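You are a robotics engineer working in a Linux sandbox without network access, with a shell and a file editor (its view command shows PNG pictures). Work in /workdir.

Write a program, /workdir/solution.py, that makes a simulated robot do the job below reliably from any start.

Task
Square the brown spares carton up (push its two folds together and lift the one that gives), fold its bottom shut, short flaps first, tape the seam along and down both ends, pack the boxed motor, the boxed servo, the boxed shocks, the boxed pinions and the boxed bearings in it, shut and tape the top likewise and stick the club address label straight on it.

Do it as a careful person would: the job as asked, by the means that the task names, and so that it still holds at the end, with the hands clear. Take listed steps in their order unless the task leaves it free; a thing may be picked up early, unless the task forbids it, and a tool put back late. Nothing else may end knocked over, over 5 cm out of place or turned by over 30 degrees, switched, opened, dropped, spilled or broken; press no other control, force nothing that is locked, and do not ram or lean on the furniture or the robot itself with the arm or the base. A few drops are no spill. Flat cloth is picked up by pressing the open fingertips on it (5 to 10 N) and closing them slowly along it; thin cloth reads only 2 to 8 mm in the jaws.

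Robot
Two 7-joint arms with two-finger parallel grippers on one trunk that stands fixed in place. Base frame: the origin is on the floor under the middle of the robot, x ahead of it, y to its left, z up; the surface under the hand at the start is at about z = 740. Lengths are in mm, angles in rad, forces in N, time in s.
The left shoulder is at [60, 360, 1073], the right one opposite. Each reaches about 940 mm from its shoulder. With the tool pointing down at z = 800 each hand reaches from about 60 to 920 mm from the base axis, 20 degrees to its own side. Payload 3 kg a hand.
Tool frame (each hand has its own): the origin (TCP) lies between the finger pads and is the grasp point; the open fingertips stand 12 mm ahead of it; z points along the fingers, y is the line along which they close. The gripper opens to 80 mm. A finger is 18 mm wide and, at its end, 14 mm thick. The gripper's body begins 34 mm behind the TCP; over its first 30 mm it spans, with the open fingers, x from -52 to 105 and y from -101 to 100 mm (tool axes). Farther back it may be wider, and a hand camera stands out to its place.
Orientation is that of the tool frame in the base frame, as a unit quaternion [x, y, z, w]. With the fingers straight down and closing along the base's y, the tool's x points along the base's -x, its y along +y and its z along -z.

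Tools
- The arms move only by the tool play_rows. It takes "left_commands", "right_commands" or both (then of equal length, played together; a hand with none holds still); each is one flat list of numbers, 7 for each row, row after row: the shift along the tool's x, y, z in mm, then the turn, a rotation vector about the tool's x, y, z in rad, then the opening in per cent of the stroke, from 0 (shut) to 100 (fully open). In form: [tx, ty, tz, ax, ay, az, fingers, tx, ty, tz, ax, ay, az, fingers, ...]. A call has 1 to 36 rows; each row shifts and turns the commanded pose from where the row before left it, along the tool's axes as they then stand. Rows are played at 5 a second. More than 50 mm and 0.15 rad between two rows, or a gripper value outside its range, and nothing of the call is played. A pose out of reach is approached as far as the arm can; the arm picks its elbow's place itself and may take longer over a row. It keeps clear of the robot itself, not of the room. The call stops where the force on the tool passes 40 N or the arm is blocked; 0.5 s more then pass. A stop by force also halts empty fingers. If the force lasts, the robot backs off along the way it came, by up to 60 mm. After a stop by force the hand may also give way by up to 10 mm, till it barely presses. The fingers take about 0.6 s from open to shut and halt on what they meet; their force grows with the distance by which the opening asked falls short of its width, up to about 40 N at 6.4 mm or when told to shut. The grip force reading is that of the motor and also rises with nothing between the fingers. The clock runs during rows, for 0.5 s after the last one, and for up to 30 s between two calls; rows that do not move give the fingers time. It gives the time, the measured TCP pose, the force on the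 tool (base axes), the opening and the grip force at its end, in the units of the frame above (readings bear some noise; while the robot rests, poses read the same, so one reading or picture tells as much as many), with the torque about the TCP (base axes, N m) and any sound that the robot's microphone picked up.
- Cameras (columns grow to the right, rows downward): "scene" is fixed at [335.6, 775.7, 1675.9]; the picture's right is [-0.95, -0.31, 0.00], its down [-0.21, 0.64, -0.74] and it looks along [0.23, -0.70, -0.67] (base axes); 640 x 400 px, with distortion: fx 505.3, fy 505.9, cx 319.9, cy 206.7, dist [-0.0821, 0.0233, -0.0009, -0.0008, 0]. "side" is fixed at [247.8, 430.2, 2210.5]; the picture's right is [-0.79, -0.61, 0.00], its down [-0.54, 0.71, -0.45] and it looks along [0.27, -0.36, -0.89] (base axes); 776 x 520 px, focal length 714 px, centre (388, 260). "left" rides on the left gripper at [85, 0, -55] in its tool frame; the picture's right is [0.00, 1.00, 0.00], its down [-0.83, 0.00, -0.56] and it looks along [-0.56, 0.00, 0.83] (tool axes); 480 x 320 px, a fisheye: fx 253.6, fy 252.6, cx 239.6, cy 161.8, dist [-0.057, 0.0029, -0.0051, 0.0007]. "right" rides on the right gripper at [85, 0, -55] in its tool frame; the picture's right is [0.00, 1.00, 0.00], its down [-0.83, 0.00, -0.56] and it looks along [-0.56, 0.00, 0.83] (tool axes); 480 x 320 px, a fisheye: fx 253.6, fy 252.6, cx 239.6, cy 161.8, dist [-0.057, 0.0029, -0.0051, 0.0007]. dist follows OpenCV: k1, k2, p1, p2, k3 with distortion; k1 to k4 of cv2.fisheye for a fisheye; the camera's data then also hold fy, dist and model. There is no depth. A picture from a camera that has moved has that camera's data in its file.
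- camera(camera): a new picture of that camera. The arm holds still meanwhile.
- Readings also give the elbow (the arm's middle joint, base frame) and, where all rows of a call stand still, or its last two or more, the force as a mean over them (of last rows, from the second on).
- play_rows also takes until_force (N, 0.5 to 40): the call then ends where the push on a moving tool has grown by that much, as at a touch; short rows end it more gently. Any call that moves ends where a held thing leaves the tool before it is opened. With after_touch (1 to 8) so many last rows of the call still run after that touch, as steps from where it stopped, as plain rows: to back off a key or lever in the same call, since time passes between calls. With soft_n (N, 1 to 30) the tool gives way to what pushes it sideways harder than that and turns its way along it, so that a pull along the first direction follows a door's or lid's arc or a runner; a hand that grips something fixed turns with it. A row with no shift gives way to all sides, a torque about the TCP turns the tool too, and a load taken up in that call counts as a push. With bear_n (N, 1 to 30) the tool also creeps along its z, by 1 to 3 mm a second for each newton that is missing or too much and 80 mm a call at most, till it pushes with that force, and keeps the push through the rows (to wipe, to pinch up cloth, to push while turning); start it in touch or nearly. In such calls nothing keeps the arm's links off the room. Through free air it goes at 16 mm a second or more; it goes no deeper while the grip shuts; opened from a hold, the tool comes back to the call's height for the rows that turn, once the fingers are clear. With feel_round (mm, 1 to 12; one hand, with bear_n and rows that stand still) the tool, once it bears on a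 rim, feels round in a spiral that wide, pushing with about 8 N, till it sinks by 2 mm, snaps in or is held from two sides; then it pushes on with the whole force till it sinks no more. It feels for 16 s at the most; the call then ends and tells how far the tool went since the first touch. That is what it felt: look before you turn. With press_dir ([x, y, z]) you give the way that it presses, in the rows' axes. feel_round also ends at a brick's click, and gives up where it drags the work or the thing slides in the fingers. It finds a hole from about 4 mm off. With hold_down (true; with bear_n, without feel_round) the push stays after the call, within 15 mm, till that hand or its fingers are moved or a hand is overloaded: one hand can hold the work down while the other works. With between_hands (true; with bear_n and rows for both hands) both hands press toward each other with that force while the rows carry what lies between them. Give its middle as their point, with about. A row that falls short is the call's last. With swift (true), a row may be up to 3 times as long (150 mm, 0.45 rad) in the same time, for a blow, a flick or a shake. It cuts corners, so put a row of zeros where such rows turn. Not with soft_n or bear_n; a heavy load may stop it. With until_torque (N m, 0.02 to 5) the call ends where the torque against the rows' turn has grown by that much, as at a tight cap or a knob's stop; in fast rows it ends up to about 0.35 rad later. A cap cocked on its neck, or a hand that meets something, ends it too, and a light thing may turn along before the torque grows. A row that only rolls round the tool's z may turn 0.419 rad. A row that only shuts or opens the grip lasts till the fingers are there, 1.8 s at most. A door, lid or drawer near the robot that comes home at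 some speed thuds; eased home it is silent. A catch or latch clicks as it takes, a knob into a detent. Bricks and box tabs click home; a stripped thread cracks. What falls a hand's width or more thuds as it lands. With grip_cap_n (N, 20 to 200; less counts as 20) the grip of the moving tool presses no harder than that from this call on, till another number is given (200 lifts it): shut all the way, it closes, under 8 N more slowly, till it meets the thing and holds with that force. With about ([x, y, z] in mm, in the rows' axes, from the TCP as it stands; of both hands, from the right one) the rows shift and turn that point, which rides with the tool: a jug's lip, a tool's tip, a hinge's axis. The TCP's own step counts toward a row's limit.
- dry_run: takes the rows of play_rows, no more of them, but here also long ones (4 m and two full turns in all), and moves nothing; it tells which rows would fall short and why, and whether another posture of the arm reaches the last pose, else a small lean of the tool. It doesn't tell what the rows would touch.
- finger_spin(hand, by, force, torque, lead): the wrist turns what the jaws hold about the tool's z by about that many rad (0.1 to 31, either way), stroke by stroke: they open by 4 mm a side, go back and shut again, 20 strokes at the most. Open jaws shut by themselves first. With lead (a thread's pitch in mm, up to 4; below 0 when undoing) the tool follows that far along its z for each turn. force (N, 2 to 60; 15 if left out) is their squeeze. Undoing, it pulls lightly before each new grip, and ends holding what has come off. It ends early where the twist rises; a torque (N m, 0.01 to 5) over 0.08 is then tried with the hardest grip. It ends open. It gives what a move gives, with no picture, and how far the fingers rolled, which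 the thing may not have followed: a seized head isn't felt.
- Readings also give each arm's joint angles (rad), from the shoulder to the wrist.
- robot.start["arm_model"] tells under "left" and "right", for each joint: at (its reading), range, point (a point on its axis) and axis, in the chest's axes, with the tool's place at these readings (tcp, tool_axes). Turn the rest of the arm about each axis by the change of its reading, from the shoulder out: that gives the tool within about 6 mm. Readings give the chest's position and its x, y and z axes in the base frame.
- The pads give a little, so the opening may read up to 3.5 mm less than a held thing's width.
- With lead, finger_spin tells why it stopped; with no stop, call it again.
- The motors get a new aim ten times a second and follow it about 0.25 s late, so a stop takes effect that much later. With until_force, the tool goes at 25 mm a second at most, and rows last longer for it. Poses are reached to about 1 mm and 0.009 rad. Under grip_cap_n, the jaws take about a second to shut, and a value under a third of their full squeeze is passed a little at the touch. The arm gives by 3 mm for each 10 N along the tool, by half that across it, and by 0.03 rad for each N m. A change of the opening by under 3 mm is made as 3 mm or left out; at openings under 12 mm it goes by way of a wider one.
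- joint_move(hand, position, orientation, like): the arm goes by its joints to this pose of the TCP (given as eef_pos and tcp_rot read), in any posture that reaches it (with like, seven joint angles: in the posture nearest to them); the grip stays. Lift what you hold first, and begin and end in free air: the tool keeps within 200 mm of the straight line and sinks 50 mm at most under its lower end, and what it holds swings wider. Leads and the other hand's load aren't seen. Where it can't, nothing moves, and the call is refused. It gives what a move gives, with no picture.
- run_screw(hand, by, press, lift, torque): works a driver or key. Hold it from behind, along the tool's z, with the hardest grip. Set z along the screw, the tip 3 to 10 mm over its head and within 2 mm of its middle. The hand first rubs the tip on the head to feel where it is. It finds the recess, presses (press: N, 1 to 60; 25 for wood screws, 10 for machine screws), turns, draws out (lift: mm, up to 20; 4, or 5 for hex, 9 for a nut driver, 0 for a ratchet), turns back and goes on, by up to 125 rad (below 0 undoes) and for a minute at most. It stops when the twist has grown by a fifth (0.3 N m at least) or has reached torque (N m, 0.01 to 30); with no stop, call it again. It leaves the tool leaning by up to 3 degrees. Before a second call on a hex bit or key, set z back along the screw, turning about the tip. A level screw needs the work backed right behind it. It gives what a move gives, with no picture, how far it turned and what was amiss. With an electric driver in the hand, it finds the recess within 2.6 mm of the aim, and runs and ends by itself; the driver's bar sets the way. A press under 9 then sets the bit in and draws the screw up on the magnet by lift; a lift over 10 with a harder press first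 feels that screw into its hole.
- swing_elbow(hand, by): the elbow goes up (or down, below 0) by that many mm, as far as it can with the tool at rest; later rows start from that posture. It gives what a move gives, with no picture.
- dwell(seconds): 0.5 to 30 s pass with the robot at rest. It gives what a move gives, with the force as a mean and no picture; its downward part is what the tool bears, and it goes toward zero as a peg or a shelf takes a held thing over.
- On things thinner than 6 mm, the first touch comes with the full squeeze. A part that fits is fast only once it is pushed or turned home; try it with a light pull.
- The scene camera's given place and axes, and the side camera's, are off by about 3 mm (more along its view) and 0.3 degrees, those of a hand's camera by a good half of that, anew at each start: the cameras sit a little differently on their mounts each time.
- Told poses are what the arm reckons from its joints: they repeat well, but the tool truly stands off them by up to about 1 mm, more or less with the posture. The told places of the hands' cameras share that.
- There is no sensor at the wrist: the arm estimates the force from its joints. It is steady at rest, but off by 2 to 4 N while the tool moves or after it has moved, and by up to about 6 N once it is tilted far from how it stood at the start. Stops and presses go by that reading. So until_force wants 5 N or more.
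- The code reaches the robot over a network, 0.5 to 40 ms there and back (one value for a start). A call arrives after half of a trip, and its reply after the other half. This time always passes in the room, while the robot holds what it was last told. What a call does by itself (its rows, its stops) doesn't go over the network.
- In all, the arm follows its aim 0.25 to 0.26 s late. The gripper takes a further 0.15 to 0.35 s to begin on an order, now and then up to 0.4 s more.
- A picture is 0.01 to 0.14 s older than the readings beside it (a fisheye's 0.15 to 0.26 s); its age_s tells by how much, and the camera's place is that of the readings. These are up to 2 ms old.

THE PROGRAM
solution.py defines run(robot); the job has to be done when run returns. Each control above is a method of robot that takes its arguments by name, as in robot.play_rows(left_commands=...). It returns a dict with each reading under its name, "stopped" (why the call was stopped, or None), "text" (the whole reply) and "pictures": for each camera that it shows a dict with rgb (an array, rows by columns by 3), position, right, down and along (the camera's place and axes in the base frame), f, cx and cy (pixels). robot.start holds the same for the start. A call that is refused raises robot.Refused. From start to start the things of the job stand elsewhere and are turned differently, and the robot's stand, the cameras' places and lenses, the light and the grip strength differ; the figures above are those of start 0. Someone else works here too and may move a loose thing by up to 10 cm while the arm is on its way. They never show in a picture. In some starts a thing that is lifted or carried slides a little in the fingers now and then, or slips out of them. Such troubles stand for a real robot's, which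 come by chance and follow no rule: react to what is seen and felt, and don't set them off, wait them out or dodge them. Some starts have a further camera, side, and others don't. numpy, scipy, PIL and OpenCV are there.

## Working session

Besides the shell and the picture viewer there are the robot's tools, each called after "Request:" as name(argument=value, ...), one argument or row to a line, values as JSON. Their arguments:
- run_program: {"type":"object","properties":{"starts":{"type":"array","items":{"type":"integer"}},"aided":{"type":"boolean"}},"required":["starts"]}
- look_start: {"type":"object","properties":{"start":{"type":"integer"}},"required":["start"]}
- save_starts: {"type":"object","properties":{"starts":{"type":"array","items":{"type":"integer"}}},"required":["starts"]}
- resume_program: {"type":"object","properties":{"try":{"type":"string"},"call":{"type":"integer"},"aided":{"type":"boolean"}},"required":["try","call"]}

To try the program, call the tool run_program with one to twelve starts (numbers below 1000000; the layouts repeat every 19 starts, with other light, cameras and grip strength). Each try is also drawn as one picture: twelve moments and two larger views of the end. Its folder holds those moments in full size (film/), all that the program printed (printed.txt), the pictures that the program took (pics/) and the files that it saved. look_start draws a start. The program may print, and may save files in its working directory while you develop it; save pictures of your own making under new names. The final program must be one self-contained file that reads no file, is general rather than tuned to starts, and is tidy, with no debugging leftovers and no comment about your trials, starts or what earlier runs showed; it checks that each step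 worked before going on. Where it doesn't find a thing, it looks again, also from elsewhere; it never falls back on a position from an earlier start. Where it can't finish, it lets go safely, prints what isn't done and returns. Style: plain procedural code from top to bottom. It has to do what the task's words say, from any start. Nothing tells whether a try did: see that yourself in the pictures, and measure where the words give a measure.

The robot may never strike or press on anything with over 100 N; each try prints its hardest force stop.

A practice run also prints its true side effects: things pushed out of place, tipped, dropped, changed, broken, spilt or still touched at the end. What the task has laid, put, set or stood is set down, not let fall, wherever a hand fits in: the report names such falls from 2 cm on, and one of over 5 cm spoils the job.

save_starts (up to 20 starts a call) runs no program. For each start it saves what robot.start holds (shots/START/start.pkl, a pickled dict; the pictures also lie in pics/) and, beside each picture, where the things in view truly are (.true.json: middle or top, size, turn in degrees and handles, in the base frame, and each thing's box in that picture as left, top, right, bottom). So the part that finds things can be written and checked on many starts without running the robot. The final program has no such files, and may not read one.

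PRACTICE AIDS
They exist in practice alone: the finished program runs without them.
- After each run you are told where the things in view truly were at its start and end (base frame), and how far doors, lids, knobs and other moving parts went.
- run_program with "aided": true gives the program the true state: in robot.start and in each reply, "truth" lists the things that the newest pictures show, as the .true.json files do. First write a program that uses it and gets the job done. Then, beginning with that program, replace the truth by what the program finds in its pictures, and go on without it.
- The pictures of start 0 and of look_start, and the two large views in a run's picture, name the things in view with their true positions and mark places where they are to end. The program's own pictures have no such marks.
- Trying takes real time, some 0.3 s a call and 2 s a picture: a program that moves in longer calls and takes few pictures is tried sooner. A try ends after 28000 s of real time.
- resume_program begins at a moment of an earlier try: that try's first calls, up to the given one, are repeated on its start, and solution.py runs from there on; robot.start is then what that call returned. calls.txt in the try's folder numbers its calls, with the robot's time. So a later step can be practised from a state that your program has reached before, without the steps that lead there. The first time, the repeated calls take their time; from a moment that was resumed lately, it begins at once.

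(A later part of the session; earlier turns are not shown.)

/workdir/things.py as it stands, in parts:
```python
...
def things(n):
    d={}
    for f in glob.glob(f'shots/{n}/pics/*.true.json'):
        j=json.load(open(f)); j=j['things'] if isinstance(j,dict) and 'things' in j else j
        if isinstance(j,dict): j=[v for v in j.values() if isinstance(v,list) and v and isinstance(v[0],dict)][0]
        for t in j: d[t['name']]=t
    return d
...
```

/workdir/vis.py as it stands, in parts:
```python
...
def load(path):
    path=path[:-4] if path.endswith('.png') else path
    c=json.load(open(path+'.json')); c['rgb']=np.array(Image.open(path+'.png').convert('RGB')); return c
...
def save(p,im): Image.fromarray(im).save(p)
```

Request:
run_program(
  starts=[19,20,22,23,24,28,30,32,34,37],
  aided=true,
)

```text
start 19: the program crashed; ended at 14 s after 13 calls; force stops 0; side effects: none; picture: runs/062_start19/film.png
truly, at the start (base frame, mm): brown spares carton middle [579.0, -102.0, 742.0], turned -98.0 degrees; boxed motor middle [764.0, 147.0, 760.0], turned 52.0 degrees; brown spares carton inside top [535.0, -96.0, 813.0], turned -98.0 degrees; boxed servo middle [583.0, 72.0, 753.0], turned -121.0 degrees; boxed shocks middle [799.0, -30.0, 751.0], turned -124.0 degrees; boxed pinions middle [690.0, 38.0, 750.0], turned 177.0 degrees; boxed bearings middle [499.0, 125.0, 752.0], turned -94.0 degrees; club address label middle [870.0, 179.0, 815.0], turned -86.0 degrees; blue battery strap middle [648.0, 255.0, 747.0], turned 0.0 degrees; long stick pack middle [628.0, 319.0, 752.0], turned 0.0 degrees; rear left buggy wheel middle [583.0, 415.0, 802.0], turned to -0.0 degrees (shut 0.0, open 360.0); brown spares carton back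 top flap middle [646.0, -252.0, 751.0], turned to 0.0 degrees (shut 90.0, open 0.0); brown spares carton back wall middle [560.0, -240.0, 751.0], turned to 178.0 degrees (shut 90.0, open 0.0); brown spares carton right wall middle [556.0, -270.0, 744.0], turned to 2.0 degrees (shut 90.0, open 0.0); red finned motor clamp middle [782.0, 257.0, 757.0], turned -90.0 degrees; silver buggy motor middle [762.0, 321.0, 758.0], turned 0.0 degrees
truly, at the end (base frame, mm): brown spares carton middle [579.0, -102.0, 742.0], turned -98.0 degrees; boxed motor middle [764.0, 147.0, 760.0], turned 52.0 degrees; brown spares carton inside top [535.0, -96.0, 813.0], turned -98.0 degrees; boxed servo middle [583.0, 72.0, 753.0], turned -121.0 degrees; boxed shocks middle [799.0, -30.0, 751.0], turned -124.0 degrees; boxed pinions middle [690.0, 38.0, 750.0], turned 177.0 degrees; boxed bearings middle [499.0, 125.0, 752.0], turned -94.0 degrees; club address label middle [870.0, 179.0, 815.0], turned -86.0 degrees; brown spares carton back wall middle [560.0, -240.0, 751.0], turned to 178.0 degrees (shut 90.0, open 0.0); brown spares carton back top flap middle [646.0, -252.0, 751.0], turned to 0.0 degrees (shut 90.0, open 0.0); brown spares carton front top flap middle [665.0, -113.0, 742.0], turned to 0.0 degrees (shut 90.0, open 0.0); brown spares carton left wall middle [583.0, -72.0, 748.0], turned to 2.0 degrees (shut 90.0, open 0.0); brown spares carton left top flap middle [665.0, -83.0, 748.0], turned to 0.0 degrees (shut 90.0, open 0.0); brown spares carton right wall middle [556.0, -270.0, 744.0], turned to 2.0 degrees (shut 90.0, open 0.0); brown spares carton back bottom flap middle [475.0, -229.0, 751.0], turned to 0.0 degrees (shut 90.0, open 0.0); brown spares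 carton front bottom flap middle [493.0, -90.0, 742.0], turned to 0.0 degrees (shut 90.0, open 0.0)
truly, parts that move: rear left buggy wheel turns from 0 (shut) to 360 (open) degrees: -0 at the start, -0 to -0 on the way, -0 at the end; brown spares carton back top flap turns from 90 (shut) to 0 (open) degrees: 0 at the start, 0 to 0 on the way, 0 at the end; brown spares carton back wall turns from 90 (shut) to 0 (open) degrees: 178 at the start, 178 to 178 on the way, 178 at the end; brown spares carton right wall turns from 90 (shut) to 0 (open) degrees: 2 at the start, 2 to 2 on the way, 2 at the end; brown spares carton left wall turns from 90 (shut) to 0 (open) degrees: 2 at the start, 2 to 2 on the way, 2 at the end; brown spares carton left top flap turns from 90 (shut) to 0 (open) degrees: 0 at the start, 0 to 0 on the way, 0 at the end; brown spares carton front top flap turns from 90 (shut) to 0 (open) degrees: 0 at the start, 0 to 0 on the way, 0 at the end; brown spares carton left bottom flap turns from 90 (shut) to 0 (open) degrees: 0 at the start, 0 to 0 on the way, 0 at the end
Traceback (most recent call last):
  File "solution.py", line 514, in run
    c=np.array(T['red tape gun']['centre'],float)
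               ~^^^^^^^^^^^^^^^^
KeyError: 'red tape gun'

start 20: the program crashed; ended at 11 s after 10 calls; force stops 0; side effects: none; picture: runs/062_start20/film.png
truly, at the start (base frame, mm): brown spares carton middle [635.0, -105.0, 742.0], turned -107.0 degrees; boxed motor middle [542.0, 87.0, 760.0], turned 178.0 degrees; brown spares carton inside top [593.0, -91.0, 813.0], turned -107.0 degrees; boxed servo middle [447.0, -71.0, 753.0], turned 19.0 degrees; boxed shocks middle [624.0, 132.0, 751.0], turned -9.0 degrees; boxed pinions middle [626.0, 52.0, 750.0], turned -87.0 degrees; boxed bearings middle [703.0, 95.0, 752.0], turned 158.0 degrees; club address label middle [821.0, 106.0, 815.0], turned -69.0 degrees; red finned motor clamp middle [732.0, 207.0, 757.0], turned -90.0 degrees; rear right buggy wheel middle [707.0, 365.0, 802.0], turned to -0.0 degrees (shut 0.0, open 360.0); silver buggy motor middle [712.0, 271.0, 758.0], turned 0.0 degrees; blue battery strap middle [598.0, 205.0, 747.0], turned 0.0 degrees; long stick pack middle [578.0, 269.0, 752.0], turned 0.0 degrees; rear left buggy wheel middle [533.0, 365.0, 802.0], turned to -0.0 degrees (shut 0.0, open 360.0); brown spares carton back bottom flap middle [511.0, -213.0, 751.0], turned to 0.0 degrees (shut 90.0, open 0.0); brown spares carton right bottom flap middle [506.0, -243.0, 744.0], turned to -0.0 degrees (shut 90.0, open 0.0)
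truly, at the end (base frame, mm): boxed motor middle [542.0, 87.0, 760.0], turned 178.0 degrees; brown spares carton inside top [593.0, -91.0, 813.0], turned -107.0 degrees; boxed servo middle [447.0, -71.0, 753.0], turned 19.0 degrees; boxed shocks middle [624.0, 132.0, 751.0], turned -9.0 degrees; boxed pinions middle [626.0, 52.0, 750.0], turned -87.0 degrees; boxed bearings middle [703.0, 95.0, 752.0], turned 158.0 degrees; club address label middle [821.0, 106.0, 815.0], turned -69.0 degrees; brown spares carton left wall middle [644.0, -76.0, 748.0], turned to 2.0 degrees (shut 90.0, open 0.0); brown spares carton left bottom flap middle [565.0, -51.0, 748.0], turned to 0.0 degrees (shut 90.0, open 0.0); brown spares carton front bottom flap middle [553.0, -79.0, 742.0], turned to 0.0 degrees (shut 90.0, open 0.0); brown spares carton back wall middle [594.0, -238.0, 751.0], turned to 178.0 degrees (shut 90.0, open 0.0); brown spares carton left top flap middle [723.0, -100.0, 748.0], turned to 0.0 degrees (shut 90.0, open 0.0); rear left buggy wheel middle [533.0, 365.0, 802.0], turned to -0.0 degrees (shut 0.0, open 360.0); brown spares carton back bottom flap middle [511.0, -213.0, 751.0], turned to 0.0 degrees (shut 90.0, open 0.0); brown spares carton front top flap middle [718.0, -130.0, 742.0], turned to 0.0 degrees (shut 90.0, open 0.0); brown spares carton back top flap middle [676.0, -264.0, 751.0], turned to 0.0 degrees (shut 90.0, open 0.0)
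truly, parts that move: rear right buggy wheel turns from 0 (shut) to 360 (open) degrees: -0 at the start, -0 to -0 on the way, -0 at the end; rear left buggy wheel turns from 0 (shut) to 360 (open) degrees: -0 at the start, -0 to -0 on the way, -0 at the end; brown spares carton back bottom flap turns from 90 (shut) to 0 (open) degrees: 0 at the start, 0 to 0 on the way, 0 at the end; brown spares carton right bottom flap turns from 90 (shut) to 0 (open) degrees: -0 at the start, -0 to -0 on the way, -0 at the end; brown spares carton left wall turns from 90 (shut) to 0 (open) degrees: 2 at the start, 2 to 2 on the way, 2 at the end; brown spares carton left bottom flap turns from 90 (shut) to 0 (open) degrees: 0 at the start, 0 to 0 on the way, 0 at the end; brown spares carton front bottom flap turns from 90 (shut) to 0 (open) degrees: 0 at the start, 0 to 0 on the way, 0 at the end; brown spares carton back wall turns from 90 (shut) to 0 (open) degrees: 178 at the start, 178 to 178 on the way, 178 at the end
Traceback (most recent call last):
  File "solution.py", line 512, in run
    t=T['brown spares carton']; c=np.array(t['centre'])+70*heading(t['yaw']); c[2]=TABLE
      ~^^^^^^^^^^^^^^^^^^^^^^^
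KeyError: 'brown spares carton'

start 22: the program crashed; ended at 10 s after 10 calls; force stops 0; side effects: none; picture: runs/062_start22/film.png
truly, at the start (base frame, mm): brown spares carton middle [704.0, -37.0, 742.0], turned -72.0 degrees; boxed motor middle [558.0, 111.0, 760.0], turned -130.0 degrees; brown spares carton inside top [662.0, -51.0, 813.0], turned -72.0 degrees; boxed servo middle [643.0, 198.0, 753.0], turned -155.0 degrees; boxed shocks middle [727.0, 207.0, 751.0], turned -70.0 degrees; boxed pinions middle [810.0, 234.0, 750.0], turned -40.0 degrees; boxed bearings middle [758.0, 112.0, 752.0], turned 106.0 degrees; club address label middle [931.0, 237.0, 815.0], turned -117.0 degrees; brown spares carton back bottom flap middle [665.0, -197.0, 751.0], turned to 0.0 degrees (shut 90.0, open 0.0); brown spares carton back wall middle [747.0, -170.0, 751.0], turned to 178.0 degrees (shut 90.0, open 0.0); rear left buggy wheel middle [633.0, 465.0, 802.0], turned to -0.0 degrees (shut 0.0, open 360.0); red tape gun middle [774.0, -337.0, 769.0], turned 9.0 degrees; blue battery strap middle [698.0, 305.0, 747.0], turned 0.0 degrees; long stick pack middle [678.0, 369.0, 752.0], turned 0.0 degrees; brown spares carton front bottom flap middle [622.0, -64.0, 742.0], turned to 0.0 degrees (shut 90.0, open 0.0); yellow capped oil middle [686.0, -482.0, 791.0], turned -90.0 degrees
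truly, at the end (base frame, mm): boxed motor middle [558.0, 111.0, 760.0], turned -130.0 degrees; brown spares carton inside top [662.0, -51.0, 813.0], turned -72.0 degrees; boxed servo middle [643.0, 198.0, 753.0], turned -155.0 degrees; boxed shocks middle [727.0, 207.0, 751.0], turned -70.0 degrees; boxed pinions middle [810.0, 234.0, 750.0], turned -40.0 degrees; boxed bearings middle [758.0, 112.0, 752.0], turned 106.0 degrees; club address label middle [931.0, 237.0, 815.0], turned -117.0 degrees; brown spares carton left bottom flap middle [616.0, -34.0, 748.0], turned to 0.0 degrees (shut 90.0, open 0.0); brown spares carton front bottom flap middle [622.0, -64.0, 742.0], turned to 0.0 degrees (shut 90.0, open 0.0); brown spares carton back bottom flap middle [665.0, -197.0, 751.0], turned to 0.0 degrees (shut 90.0, open 0.0); brown spares carton left wall middle [695.0, -9.0, 748.0], turned to 2.0 degrees (shut 90.0, open 0.0); brown spares carton back wall middle [747.0, -170.0, 751.0], turned to 178.0 degrees (shut 90.0, open 0.0); rear left buggy wheel middle [633.0, 465.0, 802.0], turned to -0.0 degrees (shut 0.0, open 360.0); brown spares carton left top flap middle [773.0, 17.0, 748.0], turned to 0.0 degrees (shut 90.0, open 0.0); brown spares carton front top flap middle [786.0, -11.0, 742.0], turned to 0.0 degrees (shut 90.0, open 0.0); brown spares carton back top flap middle [829.0, -144.0, 751.0], turned to 0.0 degrees (shut 90.0, open 0.0)
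truly, parts that move: brown spares carton back bottom flap turns from 90 (shut) to 0 (open) degrees: 0 at the start, 0 to 0 on the way, 0 at the end; brown spares carton back wall turns from 90 (shut) to 0 (open) degrees: 178 at the start, 178 to 178 on the way, 178 at the end; rear left buggy wheel turns from 0 (shut) to 360 (open) degrees: -0 at the start, -0 to -0 on the way, -0 at the end; brown spares carton front bottom flap turns from 90 (shut) to 0 (open) degrees: 0 at the start, 0 to 0 on the way, 0 at the end; brown spares carton left bottom flap turns from 90 (shut) to 0 (open) degrees: 0 at the start, 0 to 0 on the way, 0 at the end; brown spares carton left wall turns from 90 (shut) to 0 (open) degrees: 2 at the start, 2 to 2 on the way, 2 at the end; brown spares carton left top flap turns from 90 (shut) to 0 (open) degrees: 0 at the start, 0 to 0 on the way, 0 at the end; brown spares carton front top flap turns from 90 (shut) to 0 (open) degrees: 0 at the start, 0 to 0 on the way, 0 at the end
Traceback (most recent call last):
  File "solution.py", line 512, in run
    t=T['brown spares carton']; c=np.array(t['centre'])+70*heading(t['yaw']); c[2]=TABLE
      ~^^^^^^^^^^^^^^^^^^^^^^^
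KeyError: 'brown spares carton'

start 23: the program crashed; ended at 11 s after 10 calls; force stops 0; side effects: none; picture: runs/062_start23/film.png
truly, at the start (base frame, mm): brown spares carton middle [534.0, -210.0, 742.0], turned -148.0 degrees; boxed motor middle [716.0, 96.0, 760.0], turned -164.0 degrees; brown spares carton inside top [510.0, -172.0, 813.0], turned -148.0 degrees; boxed servo middle [504.0, 136.0, 753.0], turned 170.0 degrees; boxed shocks middle [737.0, -132.0, 751.0], turned 163.0 degrees; boxed pinions middle [615.0, -50.0, 750.0], turned 137.0 degrees; boxed bearings middle [468.0, -44.0, 752.0], turned 70.0 degrees; club address label middle [824.0, 111.0, 815.0], turned -73.0 degrees; blue battery strap middle [598.0, 205.0, 747.0], turned 0.0 degrees; brown spares carton front top flap middle [580.0, -283.0, 742.0], turned to 0.0 degrees (shut 90.0, open 0.0); brown spares carton left top flap middle [604.0, -263.0, 748.0], turned to 0.0 degrees (shut 90.0, open 0.0); brown spares carton back top flap middle [462.0, -358.0, 751.0], turned to 0.0 degrees (shut 90.0, open 0.0); long stick pack middle [578.0, 269.0, 752.0], turned 0.0 degrees; brown spares carton left wall middle [560.0, -194.0, 748.0], turned to 2.0 degrees (shut 90.0, open 0.0); brown spares carton back wall middle [416.0, -285.0, 751.0], turned to 178.0 degrees (shut 90.0, open 0.0); brown spares carton right top flap middle [435.0, -370.0, 744.0], turned to -0.0 degrees (shut 90.0, open 0.0)
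truly, at the end (base frame, mm): boxed motor middle [716.0, 96.0, 760.0], turned -164.0 degrees; brown spares carton inside top [510.0, -172.0, 813.0], turned -148.0 degrees; boxed servo middle [504.0, 136.0, 753.0], turned 170.0 degrees; boxed shocks middle [737.0, -132.0, 751.0], turned 163.0 degrees; boxed pinions middle [615.0, -50.0, 750.0], turned 137.0 degrees; boxed bearings middle [468.0, -44.0, 752.0], turned 70.0 degrees; club address label middle [824.0, 111.0, 815.0], turned -73.0 degrees; brown spares carton left bottom flap middle [515.0, -124.0, 748.0], turned to 0.0 degrees (shut 90.0, open 0.0); brown spares carton left wall middle [560.0, -194.0, 748.0], turned to 2.0 degrees (shut 90.0, open 0.0); rear left buggy wheel middle [533.0, 365.0, 802.0], turned to -0.0 degrees (shut 0.0, open 360.0); brown spares carton front bottom flap middle [488.0, -137.0, 742.0], turned to 0.0 degrees (shut 90.0, open 0.0); brown spares carton left top flap middle [604.0, -263.0, 748.0], turned to 0.0 degrees (shut 90.0, open 0.0); brown spares carton front top flap middle [580.0, -283.0, 742.0], turned to 0.0 degrees (shut 90.0, open 0.0); rear right buggy wheel middle [707.0, 365.0, 802.0], turned to -0.0 degrees (shut 0.0, open 360.0); buggy chassis middle [620.0, 504.0, 816.0], turned -90.0 degrees; long stick pack middle [578.0, 269.0, 752.0], turned 0.0 degrees
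truly, parts that move: brown spares carton front top flap turns from 90 (shut) to 0 (open) degrees: 0 at the start, 0 to 0 on the way, 0 at the end; brown spares carton left top flap turns from 90 (shut) to 0 (open) degrees: 0 at the start, 0 to 0 on the way, 0 at the end; brown spares carton back top flap turns from 90 (shut) to 0 (open) degrees: 0 at the start, 0 to 0 on the way, 0 at the end; brown spares carton left wall turns from 90 (shut) to 0 (open) degrees: 2 at the start, 2 to 2 on the way, 2 at the end; brown spares carton back wall turns from 90 (shut) to 0 (open) degrees: 178 at the start, 178 to 178 on the way, 178 at the end; brown spares carton right top flap turns from 90 (shut) to 0 (open) degrees: -0 at the start, -0 to -0 on the way, -0 at the end; rear left buggy wheel turns from 0 (shut) to 360 (open) degrees: -0 at the start, -0 to -0 on the way, -0 at the end; brown spares carton left bottom flap turns from 90 (shut) to 0 (open) degrees: 0 at the start, 0 to 0 on the way, 0 at the end
Traceback (most recent call last):
  File "solution.py", line 512, in run
    t=T['brown spares carton']; c=np.array(t['centre'])+70*heading(t['yaw']); c[2]=TABLE
      ~^^^^^^^^^^^^^^^^^^^^^^^
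KeyError: 'brown spares carton'

start 24: the program crashed; ended at 10 s after 10 calls; force stops 0; side effects: none; picture: runs/062_start24/film.png
truly, at the start (base frame, mm): boxed motor middle [590.0, 177.0, 760.0], turned 47.0 degrees; brown spares carton inside top [597.0, -45.0, 813.0], turned -156.0 degrees; boxed servo middle [493.0, 47.0, 753.0], turned -78.0 degrees; boxed shocks middle [732.0, 63.0, 751.0], turned 36.0 degrees; boxed pinions middle [610.0, 102.0, 750.0], turned -93.0 degrees; boxed bearings middle [410.0, 19.0, 752.0], turned -55.0 degrees; club address label middle [817.0, 186.0, 815.0], turned -97.0 degrees; rear left buggy wheel middle [533.0, 415.0, 802.0], turned to -0.0 degrees (shut 0.0, open 360.0); long stick pack middle [578.0, 319.0, 752.0], turned 0.0 degrees; rear right buggy wheel middle [707.0, 415.0, 802.0], turned to -0.0 degrees (shut 0.0, open 360.0); blue battery strap middle [598.0, 255.0, 747.0], turned 0.0 degrees; silver buggy motor middle [712.0, 321.0, 758.0], turned 0.0 degrees; red tape gun middle [636.0, -353.0, 769.0], turned 14.0 degrees; red finned motor clamp middle [732.0, 257.0, 757.0], turned -90.0 degrees; buggy chassis middle [620.0, 554.0, 816.0], turned -90.0 degrees; brown spares carton back top flap middle [522.0, -221.0, 751.0], turned to 0.0 degrees (shut 90.0, open 0.0)
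truly, at the end (base frame, mm): boxed motor middle [590.0, 177.0, 760.0], turned 47.0 degrees; brown spares carton inside top [597.0, -45.0, 813.0], turned -156.0 degrees; boxed servo middle [493.0, 47.0, 753.0], turned -78.0 degrees; boxed shocks middle [732.0, 63.0, 751.0], turned 36.0 degrees; boxed pinions middle [610.0, 102.0, 750.0], turned -93.0 degrees; boxed bearings middle [410.0, 19.0, 752.0], turned -55.0 degrees; club address label middle [817.0, 186.0, 815.0], turned -97.0 degrees; brown spares carton left wall middle [643.0, -74.0, 748.0], turned to 2.0 degrees (shut 90.0, open 0.0); brown spares carton left top flap middle [676.0, -149.0, 748.0], turned to 0.0 degrees (shut 90.0, open 0.0); brown spares carton front top flap middle [650.0, -165.0, 742.0], turned to 0.0 degrees (shut 90.0, open 0.0); brown spares carton back wall middle [487.0, -142.0, 751.0], turned to 178.0 degrees (shut 90.0, open 0.0); brown spares carton left bottom flap middle [610.0, 2.0, 748.0], turned to 0.0 degrees (shut 90.0, open 0.0); brown spares carton front bottom flap middle [581.0, -7.0, 742.0], turned to 0.0 degrees (shut 90.0, open 0.0); brown spares carton back top flap middle [522.0, -221.0, 751.0], turned to 0.0 degrees (shut 90.0, open 0.0); rear left buggy wheel middle [533.0, 415.0, 802.0], turned to -0.0 degrees (shut 0.0, open 360.0); brown spares carton back bottom flap middle [452.0, -63.0, 751.0], turned to 0.0 degrees (shut 90.0, open 0.0)
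truly, parts that move: rear left buggy wheel turns from 0 (shut) to 360 (open) degrees: -0 at the start, -0 to -0 on the way, -0 at the end; rear right buggy wheel turns from 0 (shut) to 360 (open) degrees: -0 at the start, -0 to -0 on the way, -0 at the end; brown spares carton back top flap turns from 90 (shut) to 0 (open) degrees: 0 at the start, 0 to 0 on the way, 0 at the end; brown spares carton left wall turns from 90 (shut) to 0 (open) degrees: 2 at the start, 2 to 2 on the way, 2 at the end; brown spares carton left top flap turns from 90 (shut) to 0 (open) degrees: 0 at the start, 0 to 0 on the way, 0 at the end; brown spares carton front top flap turns from 90 (shut) to 0 (open) degrees: 0 at the start, 0 to 0 on the way, 0 at the end; brown spares carton back wall turns from 90 (shut) to 0 (open) degrees: 178 at the start, 178 to 178 on the way, 178 at the end; brown spares carton left bottom flap turns from 90 (shut) to 0 (open) degrees: 0 at the start, 0 to 0 on the way, 0 at the end
Traceback (most recent call last):
  File "solution.py", line 512, in run
    t=T['brown spares carton']; c=np.array(t['centre'])+70*heading(t['yaw']); c[2]=TABLE
      ~^^^^^^^^^^^^^^^^^^^^^^^
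KeyError: 'brown spares carton'

start 28: the program crashed; ended at 10 s after 10 calls; force stops 0; side effects: none; picture: runs/062_start28/film.png
truly, at the start (base frame, mm): boxed motor middle [610.0, 8.0, 760.0], turned -67.0 degrees; brown spares carton inside top [588.0, -202.0, 813.0], turned -145.0 degrees; boxed servo middle [677.0, 86.0, 753.0], turned -75.0 degrees; boxed shocks middle [428.0, 19.0, 751.0], turned -86.0 degrees; boxed pinions middle [787.0, -48.0, 750.0], turned 72.0 degrees; boxed bearings middle [703.0, -5.0, 752.0], turned 173.0 degrees; club address label middle [849.0, 87.0, 815.0], turned -89.0 degrees; brown spares carton back wall middle [498.0, -318.0, 751.0], turned to 178.0 degrees (shut 90.0, open 0.0); brown spares carton back top flap middle [547.0, -390.0, 751.0], turned to 0.0 degrees (shut 90.0, open 0.0); brown spares carton back bottom flap middle [449.0, -247.0, 751.0], turned to 0.0 degrees (shut 90.0, open 0.0); brown spares carton right bottom flap middle [426.0, -268.0, 744.0], turned to -0.0 degrees (shut 90.0, open 0.0); blue battery strap middle [648.0, 155.0, 747.0], turned 0.0 degrees; long stick pack middle [628.0, 219.0, 752.0], turned 0.0 degrees; rear left buggy wheel middle [583.0, 315.0, 802.0], turned to -0.0 degrees (shut 0.0, open 360.0); brown spares carton front top flap middle [662.0, -310.0, 742.0], turned to 0.0 degrees (shut 90.0, open 0.0); brown spares carton front bottom flap middle [564.0, -168.0, 742.0], turned to 0.0 degrees (shut 90.0, open 0.0)
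truly, at the end (base frame, mm): boxed motor middle [610.0, 8.0, 760.0], turned -67.0 degrees; brown spares carton inside top [588.0, -202.0, 813.0], turned -145.0 degrees; boxed servo middle [677.0, 86.0, 753.0], turned -75.0 degrees; boxed shocks middle [428.0, 19.0, 751.0], turned -86.0 degrees; boxed pinions middle [787.0, -48.0, 750.0], turned 72.0 degrees; boxed bearings middle [703.0, -5.0, 752.0], turned 173.0 degrees; club address label middle [849.0, 87.0, 815.0], turned -89.0 degrees; brown spares carton left bottom flap middle [591.0, -154.0, 748.0], turned to 0.0 degrees (shut 90.0, open 0.0); brown spares carton front bottom flap middle [564.0, -168.0, 742.0], turned to 0.0 degrees (shut 90.0, open 0.0); brown spares carton left wall middle [638.0, -222.0, 748.0], turned to 2.0 degrees (shut 90.0, open 0.0); rear left buggy wheel middle [583.0, 315.0, 802.0], turned to -0.0 degrees (shut 0.0, open 360.0); brown spares carton left top flap middle [685.0, -290.0, 748.0], turned to 0.0 degrees (shut 90.0, open 0.0); brown spares carton back bottom flap middle [449.0, -247.0, 751.0], turned to 0.0 degrees (shut 90.0, open 0.0); buggy chassis middle [670.0, 454.0, 816.0], turned -90.0 degrees; brown spares carton front top flap middle [662.0, -310.0, 742.0], turned to 0.0 degrees (shut 90.0, open 0.0); rear right buggy wheel middle [757.0, 315.0, 802.0], turned to -0.0 degrees (shut 0.0, open 360.0)
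truly, parts that move: brown spares carton back wall turns from 90 (shut) to 0 (open) degrees: 178 at the start, 178 to 178 on the way, 178 at the end; brown spares carton back top flap turns from 90 (shut) to 0 (open) degrees: 0 at the start, 0 to 0 on the way, 0 at the end; brown spares carton back bottom flap turns from 90 (shut) to 0 (open) degrees: 0 at the start, 0 to 0 on the way, 0 at the end; brown spares carton right bottom flap turns from 90 (shut) to 0 (open) degrees: -0 at the start, -0 to -0 on the way, -0 at the end; rear left buggy wheel turns from 0 (shut) to 360 (open) degrees: -0 at the start, -0 to -0 on the way, -0 at the end; brown spares carton front top flap turns from 90 (shut) to 0 (open) degrees: 0 at the start, 0 to 0 on the way, 0 at the end; brown spares carton front bottom flap turns from 90 (shut) to 0 (open) degrees: 0 at the start, 0 to 0 on the way, 0 at the end; brown spares carton left bottom flap turns from 90 (shut) to 0 (open) degrees: 0 at the start, 0 to 0 on the way, 0 at the end
Traceback (most recent call last):
  File "solution.py", line 512, in run
    t=T['brown spares carton']; c=np.array(t['centre'])+70*heading(t['yaw']); c[2]=TABLE
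      ~^^^^^^^^^^^^^^^^^^^^^^^
KeyError: 'brown spares carton'

start 30: the program crashed; ended at 14 s after 13 calls; force stops 0; side effects: none; picture: runs/062_start30/film.png
truly, at the start (base frame, mm): brown spares carton middle [520.0, -183.0, 742.0], turned -107.0 degrees; boxed motor middle [691.0, -30.0, 760.0], turned -114.0 degrees; brown spares carton inside top [477.0, -170.0, 813.0], turned -107.0 degrees; boxed servo middle [441.0, 39.0, 753.0], turned 172.0 degrees; boxed shocks middle [717.0, -210.0, 751.0], turned -28.0 degrees; boxed pinions middle [598.0, -18.0, 750.0], turned -13.0 degrees; boxed bearings middle [811.0, -107.0, 752.0], turned 22.0 degrees; club address label middle [836.0, 22.0, 815.0], turned -74.0 degrees; brown spares carton back wall middle [479.0, -317.0, 751.0], turned to 178.0 degrees (shut 90.0, open 0.0); brown spares carton right wall middle [470.0, -346.0, 744.0], turned to 2.0 degrees (shut 90.0, open 0.0); brown spares carton back top flap middle [561.0, -342.0, 751.0], turned to 0.0 degrees (shut 90.0, open 0.0); brown spares carton right top flap middle [549.0, -370.0, 744.0], turned to -0.0 degrees (shut 90.0, open 0.0); rear left buggy wheel middle [533.0, 265.0, 802.0], turned to -0.0 degrees (shut 0.0, open 360.0); brown spares carton back bottom flap middle [396.0, -291.0, 751.0], turned to 0.0 degrees (shut 90.0, open 0.0); brown spares carton right bottom flap middle [391.0, -321.0, 744.0], turned to -0.0 degrees (shut 90.0, open 0.0); rear right buggy wheel middle [707.0, 265.0, 802.0], turned to -0.0 degrees (shut 0.0, open 360.0)
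truly, at the end (base frame, mm): brown spares carton middle [520.0, -183.0, 742.0], turned -107.0 degrees; boxed motor middle [691.0, -30.0, 760.0], turned -114.0 degrees; brown spares carton inside top [477.0, -170.0, 813.0], turned -107.0 degrees; boxed servo middle [441.0, 39.0, 753.0], turned 172.0 degrees; boxed shocks middle [717.0, -210.0, 751.0], turned -28.0 degrees; boxed pinions middle [598.0, -18.0, 750.0], turned -13.0 degrees; boxed bearings middle [811.0, -107.0, 752.0], turned 22.0 degrees; club address label middle [836.0, 22.0, 815.0], turned -74.0 degrees; brown spares carton back wall middle [479.0, -317.0, 751.0], turned to 178.0 degrees (shut 90.0, open 0.0); brown spares carton back top flap middle [561.0, -342.0, 751.0], turned to 0.0 degrees (shut 90.0, open 0.0); brown spares carton left wall middle [529.0, -154.0, 748.0], turned to 2.0 degrees (shut 90.0, open 0.0); brown spares carton front top flap middle [603.0, -208.0, 742.0], turned to 0.0 degrees (shut 90.0, open 0.0); brown spares carton left top flap middle [608.0, -179.0, 748.0], turned to 0.0 degrees (shut 90.0, open 0.0); brown spares carton right wall middle [470.0, -346.0, 744.0], turned to 2.0 degrees (shut 90.0, open 0.0); brown spares carton right top flap middle [549.0, -370.0, 744.0], turned to -0.0 degrees (shut 90.0, open 0.0); brown spares carton back bottom flap middle [396.0, -291.0, 751.0], turned to 0.0 degrees (shut 90.0, open 0.0)
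truly, parts that move: brown spares carton back wall turns from 90 (shut) to 0 (open) degrees: 178 at the start, 178 to 178 on the way, 178 at the end; brown spares carton right wall turns from 90 (shut) to 0 (open) degrees: 2 at the start, 2 to 2 on the way, 2 at the end; brown spares carton back top flap turns from 90 (shut) to 0 (open) degrees: 0 at the start, 0 to 0 on the way, 0 at the end; brown spares carton right top flap turns from 90 (shut) to 0 (open) degrees: -0 at the start, -0 to -0 on the way, -0 at the end; rear left buggy wheel turns from 0 (shut) to 360 (open) degrees: -0 at the start, -0 to -0 on the way, -0 at the end; brown spares carton back bottom flap turns from 90 (shut) to 0 (open) degrees: 0 at the start, 0 to 0 on the way, 0 at the end; brown spares carton right bottom flap turns from 90 (shut) to 0 (open) degrees: -0 at the start, -0 to -0 on the way, -0 at the end; rear right buggy wheel turns from 0 (shut) to 360 (open) degrees: -0 at the start, -0 to -0 on the way, -0 at the end
Traceback (most recent call last):
  File "solution.py", line 514, in run
    c=np.array(T['red tape gun']['centre'],float)
               ~^^^^^^^^^^^^^^^^
KeyError: 'red tape gun'

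start 32: the program crashed; ended at 15 s after 13 calls; force stops 0; side effects: none; picture: runs/062_start32/film.png
truly, at the start (base frame, mm): brown spares carton middle [617.0, 10.0, 742.0], turned -54.0 degrees; boxed motor middle [679.0, 224.0, 760.0], turned 166.0 degrees; brown spares carton inside top [581.0, -16.0, 813.0], turned -54.0 degrees; boxed servo middle [783.0, 115.0, 753.0], turned -28.0 degrees; boxed shocks middle [833.0, 206.0, 751.0], turned -139.0 degrees; boxed pinions middle [832.0, 33.0, 750.0], turned 174.0 degrees; boxed bearings middle [507.0, 161.0, 752.0], turned -79.0 degrees; club address label middle [931.0, 213.0, 815.0], turned -77.0 degrees; rear left buggy wheel middle [633.0, 465.0, 802.0], turned to -0.0 degrees (shut 0.0, open 360.0); long stick pack middle [678.0, 369.0, 752.0], turned 0.0 degrees; blue battery strap middle [698.0, 305.0, 747.0], turned 0.0 degrees; gold thumb nut middle [612.0, 563.0, 746.0], turned -90.0 degrees; brown spares carton back bottom flap middle [629.0, -154.0, 751.0], turned to 0.0 degrees (shut 90.0, open 0.0); rear right buggy wheel middle [807.0, 465.0, 802.0], turned to -0.0 degrees (shut 0.0, open 360.0); silver buggy motor middle [812.0, 371.0, 758.0], turned 0.0 degrees; buggy chassis middle [720.0, 604.0, 816.0], turned -90.0 degrees
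truly, at the end (base frame, mm): brown spares carton middle [617.0, 10.0, 742.0], turned -54.0 degrees; boxed motor middle [679.0, 224.0, 760.0], turned 166.0 degrees; brown spares carton inside top [581.0, -16.0, 813.0], turned -54.0 degrees; boxed servo middle [783.0, 115.0, 753.0], turned -28.0 degrees; boxed shocks middle [833.0, 206.0, 751.0], turned -139.0 degrees; boxed pinions middle [832.0, 33.0, 750.0], turned 174.0 degrees; boxed bearings middle [507.0, 161.0, 752.0], turned -79.0 degrees; club address label middle [931.0, 213.0, 815.0], turned -77.0 degrees; brown spares carton back wall middle [699.0, -104.0, 751.0], turned to 178.0 degrees (shut 90.0, open 0.0); brown spares carton back top flap middle [769.0, -53.0, 751.0], turned to 0.0 degrees (shut 90.0, open 0.0); brown spares carton back bottom flap middle [629.0, -154.0, 751.0], turned to 0.0 degrees (shut 90.0, open 0.0); brown spares carton front top flap middle [688.0, 60.0, 742.0], turned to 0.0 degrees (shut 90.0, open 0.0); brown spares carton left wall middle [600.0, 34.0, 748.0], turned to 2.0 degrees (shut 90.0, open 0.0); brown spares carton left top flap middle [667.0, 82.0, 748.0], turned to 0.0 degrees (shut 90.0, open 0.0); brown spares carton front bottom flap middle [547.0, -41.0, 742.0], turned to 0.0 degrees (shut 90.0, open 0.0); brown spares carton left bottom flap middle [533.0, -14.0, 748.0], turned to 0.0 degrees (shut 90.0, open 0.0)
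truly, parts that move: rear left buggy wheel turns from 0 (shut) to 360 (open) degrees: -0 at the start, -0 to -0 on the way, -0 at the end; brown spares carton back bottom flap turns from 90 (shut) to 0 (open) degrees: 0 at the start, 0 to 0 on the way, 0 at the end; rear right buggy wheel turns from 0 (shut) to 360 (open) degrees: -0 at the start, -0 to -0 on the way, -0 at the end; brown spares carton back wall turns from 90 (shut) to 0 (open) degrees: 178 at the start, 178 to 178 on the way, 178 at the end; brown spares carton front bottom flap turns from 90 (shut) to 0 (open) degrees: 0 at the start, 0 to 0 on the way, 0 at the end; brown spares carton left bottom flap turns from 90 (shut) to 0 (open) degrees: 0 at the start, 0 to 0 on the way, 0 at the end; brown spares carton left wall turns from 90 (shut) to 0 (open) degrees: 2 at the start, 2 to 2 on the way, 2 at the end; brown spares carton back top flap turns from 90 (shut) to 0 (open) degrees: 0 at the start, 0 to 0 on the way, 0 at the end
Traceback (most recent call last):
  File "solution.py", line 514, in run
    c=np.array(T['red tape gun']['centre'],float)
               ~^^^^^^^^^^^^^^^^
KeyError: 'red tape gun'

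start 34: the program ran to its end; ended at 39 s after 33 calls; force stops 0; side effects: none; picture: runs/062_start34/film.png
truly, at the start (base frame, mm): brown spares carton middle [501.0, -38.0, 742.0], turned 163.0 degrees; boxed motor middle [652.0, 113.0, 760.0], turned -123.0 degrees; brown spares carton inside top [514.0, 4.0, 813.0], turned 163.0 degrees; boxed servo middle [551.0, 191.0, 753.0], turned -69.0 degrees; boxed shocks middle [410.0, 191.0, 751.0], turned 15.0 degrees; boxed pinions middle [674.0, -18.0, 750.0], turned 155.0 degrees; boxed bearings middle [706.0, -174.0, 752.0], turned 137.0 degrees; club address label middle [802.0, 149.0, 815.0], turned -92.0 degrees; rear left buggy wheel middle [533.0, 415.0, 802.0], turned to -0.0 degrees (shut 0.0, open 360.0); red tape gun middle [648.0, -368.0, 769.0], turned 13.0 degrees; brown spares carton left top flap middle [506.0, -126.0, 748.0], turned to 0.0 degrees (shut 90.0, open 0.0); long stick pack middle [578.0, 319.0, 752.0], turned 0.0 degrees; brown spares carton left wall middle [530.0, -47.0, 748.0], turned to 2.0 degrees (shut 90.0, open 0.0); blue battery strap middle [598.0, 255.0, 747.0], turned 0.0 degrees; brown spares carton front top flap middle [476.0, -121.0, 742.0], turned to 0.0 degrees (shut 90.0, open 0.0); rear right buggy wheel middle [707.0, 415.0, 802.0], turned to -0.0 degrees (shut 0.0, open 360.0)
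truly, at the end (base frame, mm): brown spares carton middle [501.0, -38.0, 742.0], turned 163.0 degrees; boxed motor middle [652.0, 113.0, 760.0], turned -123.0 degrees; brown spares carton inside top [514.0, 4.0, 813.0], turned 163.0 degrees; boxed servo middle [551.0, 191.0, 753.0], turned -69.0 degrees; boxed shocks middle [410.0, 191.0, 751.0], turned 15.0 degrees; boxed pinions middle [674.0, -18.0, 750.0], turned 155.0 degrees; boxed bearings middle [706.0, -174.0, 752.0], turned 137.0 degrees; club address label middle [802.0, 149.0, 815.0], turned -92.0 degrees; brown spares carton left wall middle [530.0, -47.0, 748.0], turned to 2.0 degrees (shut 90.0, open 0.0); brown spares carton left top flap middle [506.0, -126.0, 748.0], turned to 0.0 degrees (shut 90.0, open 0.0); carton leaflet middle [942.0, -180.0, 873.0], turned -88.0 degrees; red tape gun middle [648.0, -368.0, 769.0], turned 13.0 degrees; brown spares carton left bottom flap middle [554.0, 31.0, 748.0], turned to 0.0 degrees (shut 90.0, open 0.0); brown spares carton front top flap middle [476.0, -121.0, 742.0], turned to 0.0 degrees (shut 90.0, open 0.0); brown spares carton front bottom flap middle [527.0, 44.0, 742.0], turned to 0.0 degrees (shut 90.0, open 0.0); label feeder middle [828.0, 148.0, 777.0], turned -92.0 degrees
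truly, parts that move: rear left buggy wheel turns from 0 (shut) to 360 (open) degrees: -0 at the start, -0 to -0 on the way, -0 at the end; brown spares carton left top flap turns from 90 (shut) to 0 (open) degrees: 0 at the start, 0 to 0 on the way, 0 at the end; brown spares carton left wall turns from 90 (shut) to 0 (open) degrees: 2 at the start, 2 to 2 on the way, 2 at the end; brown spares carton front top flap turns from 90 (shut) to 0 (open) degrees: 0 at the start, 0 to 0 on the way, 0 at the end; rear right buggy wheel turns from 0 (shut) to 360 (open) degrees: -0 at the start, -0 to -0 on the way, -0 at the end; brown spares carton left bottom flap turns from 90 (shut) to 0 (open) degrees: 0 at the start, 0 to 0 on the way, 0 at the end; brown spares carton front bottom flap turns from 90 (shut) to 0 (open) degrees: 0 at the start, 0 to 0 on the way, 0 at the end; brown spares carton back wall turns from 90 (shut) to 0 (open) degrees: 178 at the start, 178 to 178 on the way, 178 at the end
  !! left hand out of reach, approached as far as the arm can: row 4 (row 4: the arm is stretched; short by 41.0 mm and 0.087 rad)
reach [[0.6, 1.3, 0.4, 0.4, -0.4, 1.5, 0.0], [-0.1, -0.5, -0.1, 2.5, -0.1, 1.1, -0.2]] [[-9.0, 41.0, -0.0], [-1.0, 1.0, -0.0]]

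start 37: the program crashed; ended at 10 s after 10 calls; force stops 0; side effects: none; picture: runs/062_start37/film.png
truly, at the start (base frame, mm): boxed motor middle [468.0, 131.0, 760.0], turned 0.0 degrees; brown spares carton inside top [603.0, -23.0, 813.0], turned -163.0 degrees; boxed servo middle [573.0, 121.0, 753.0], turned -104.0 degrees; boxed shocks middle [772.0, 62.0, 751.0], turned -119.0 degrees; boxed pinions middle [649.0, 137.0, 750.0], turned 96.0 degrees; boxed bearings middle [832.0, -40.0, 752.0], turned 56.0 degrees; club address label middle [871.0, 142.0, 815.0], turned -91.0 degrees; rear left buggy wheel middle [583.0, 415.0, 802.0], turned to -0.0 degrees (shut 0.0, open 360.0); long stick pack middle [628.0, 319.0, 752.0], turned 0.0 degrees; brown spares carton left top flap middle [668.0, -136.0, 748.0], turned to 0.0 degrees (shut 90.0, open 0.0); brown spares carton front top flap middle [641.0, -149.0, 742.0], turned to 0.0 degrees (shut 90.0, open 0.0); blue battery strap middle [648.0, 255.0, 747.0], turned 0.0 degrees; red tape gun middle [713.0, -347.0, 769.0], turned 3.0 degrees; rear right buggy wheel middle [757.0, 415.0, 802.0], turned to -0.0 degrees (shut 0.0, open 360.0); brown spares carton back top flap middle [507.0, -189.0, 751.0], turned to 0.0 degrees (shut 90.0, open 0.0); brown spares carton left wall middle [645.0, -57.0, 748.0], turned to 2.0 degrees (shut 90.0, open 0.0)
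truly, at the end (base frame, mm): boxed motor middle [468.0, 131.0, 760.0], turned 0.0 degrees; brown spares carton inside top [603.0, -23.0, 813.0], turned -163.0 degrees; boxed servo middle [573.0, 121.0, 753.0], turned -104.0 degrees; boxed shocks middle [772.0, 62.0, 751.0], turned -119.0 degrees; boxed pinions middle [649.0, 137.0, 750.0], turned 96.0 degrees; boxed bearings middle [832.0, -40.0, 752.0], turned 56.0 degrees; club address label middle [871.0, 142.0, 815.0], turned -91.0 degrees; brown spares carton left wall middle [645.0, -57.0, 748.0], turned to 2.0 degrees (shut 90.0, open 0.0); brown spares carton left top flap middle [668.0, -136.0, 748.0], turned to 0.0 degrees (shut 90.0, open 0.0); brown spares carton front top flap middle [641.0, -149.0, 742.0], turned to 0.0 degrees (shut 90.0, open 0.0); brown spares carton back wall middle [482.0, -106.0, 751.0], turned to 178.0 degrees (shut 90.0, open 0.0); brown spares carton back top flap middle [507.0, -189.0, 751.0], turned to 0.0 degrees (shut 90.0, open 0.0); brown spares carton left bottom flap middle [621.0, 22.0, 748.0], turned to 0.0 degrees (shut 90.0, open 0.0); brown spares carton front bottom flap middle [591.0, 17.0, 742.0], turned to 0.0 degrees (shut 90.0, open 0.0); rear left buggy wheel middle [583.0, 415.0, 802.0], turned to -0.0 degrees (shut 0.0, open 360.0); brown spares carton right wall middle [453.0, -115.0, 744.0], turned to 2.0 degrees (shut 90.0, open 0.0)
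truly, parts that move: rear left buggy wheel turns from 0 (shut) to 360 (open) degrees: -0 at the start, -0 to -0 on the way, -0 at the end; brown spares carton left top flap turns from 90 (shut) to 0 (open) degrees: 0 at the start, 0 to 0 on the way, 0 at the end; brown spares carton front top flap turns from 90 (shut) to 0 (open) degrees: 0 at the start, 0 to 0 on the way, 0 at the end; rear right buggy wheel turns from 0 (shut) to 360 (open) degrees: -0 at the start, -0 to -0 on the way, -0 at the end; brown spares carton back top flap turns from 90 (shut) to 0 (open) degrees: 0 at the start, 0 to 0 on the way, 0 at the end; brown spares carton left wall turns from 90 (shut) to 0 (open) degrees: 2 at the start, 2 to 2 on the way, 2 at the end; brown spares carton back wall turns from 90 (shut) to 0 (open) degrees: 178 at the start, 178 to 178 on the way, 178 at the end; brown spares carton left bottom flap turns from 90 (shut) to 0 (open) degrees: 0 at the start, 0 to 0 on the way, 0 at the end
Traceback (most recent call last):
  File "solution.py", line 512, in run
    t=T['brown spares carton']; c=np.array(t['centre'])+70*heading(t['yaw']); c[2]=TABLE
      ~^^^^^^^^^^^^^^^^^^^^^^^
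KeyError: 'brown spares carton'
```

```bash
cd /workdir
ls runs/062_start34/pics/*.png | xargs -n1 basename | tr '\n' ' '; python3 - <<'E'
from vis import *
import glob
f=[x for x in sorted(glob.glob('runs/062_start34/pics/*.png')) if '000_' not in x]
ims=[load(x)['rgb'] for x in f]; ims+=[ims[0]*0]*12
save('v/a.png',np.vstack([np.hstack(ims[i:i+4]) for i in (0,4,8)]))
E
```

```text
000_left.png 000_right.png 000_scene.png 000_side.png 002_left.png 004_right.png 008_left.png 010_right.png 013_right.png 017_right.png 022_left.png 026_left.png 029_left.png 033_left.png 036_left.png 
```

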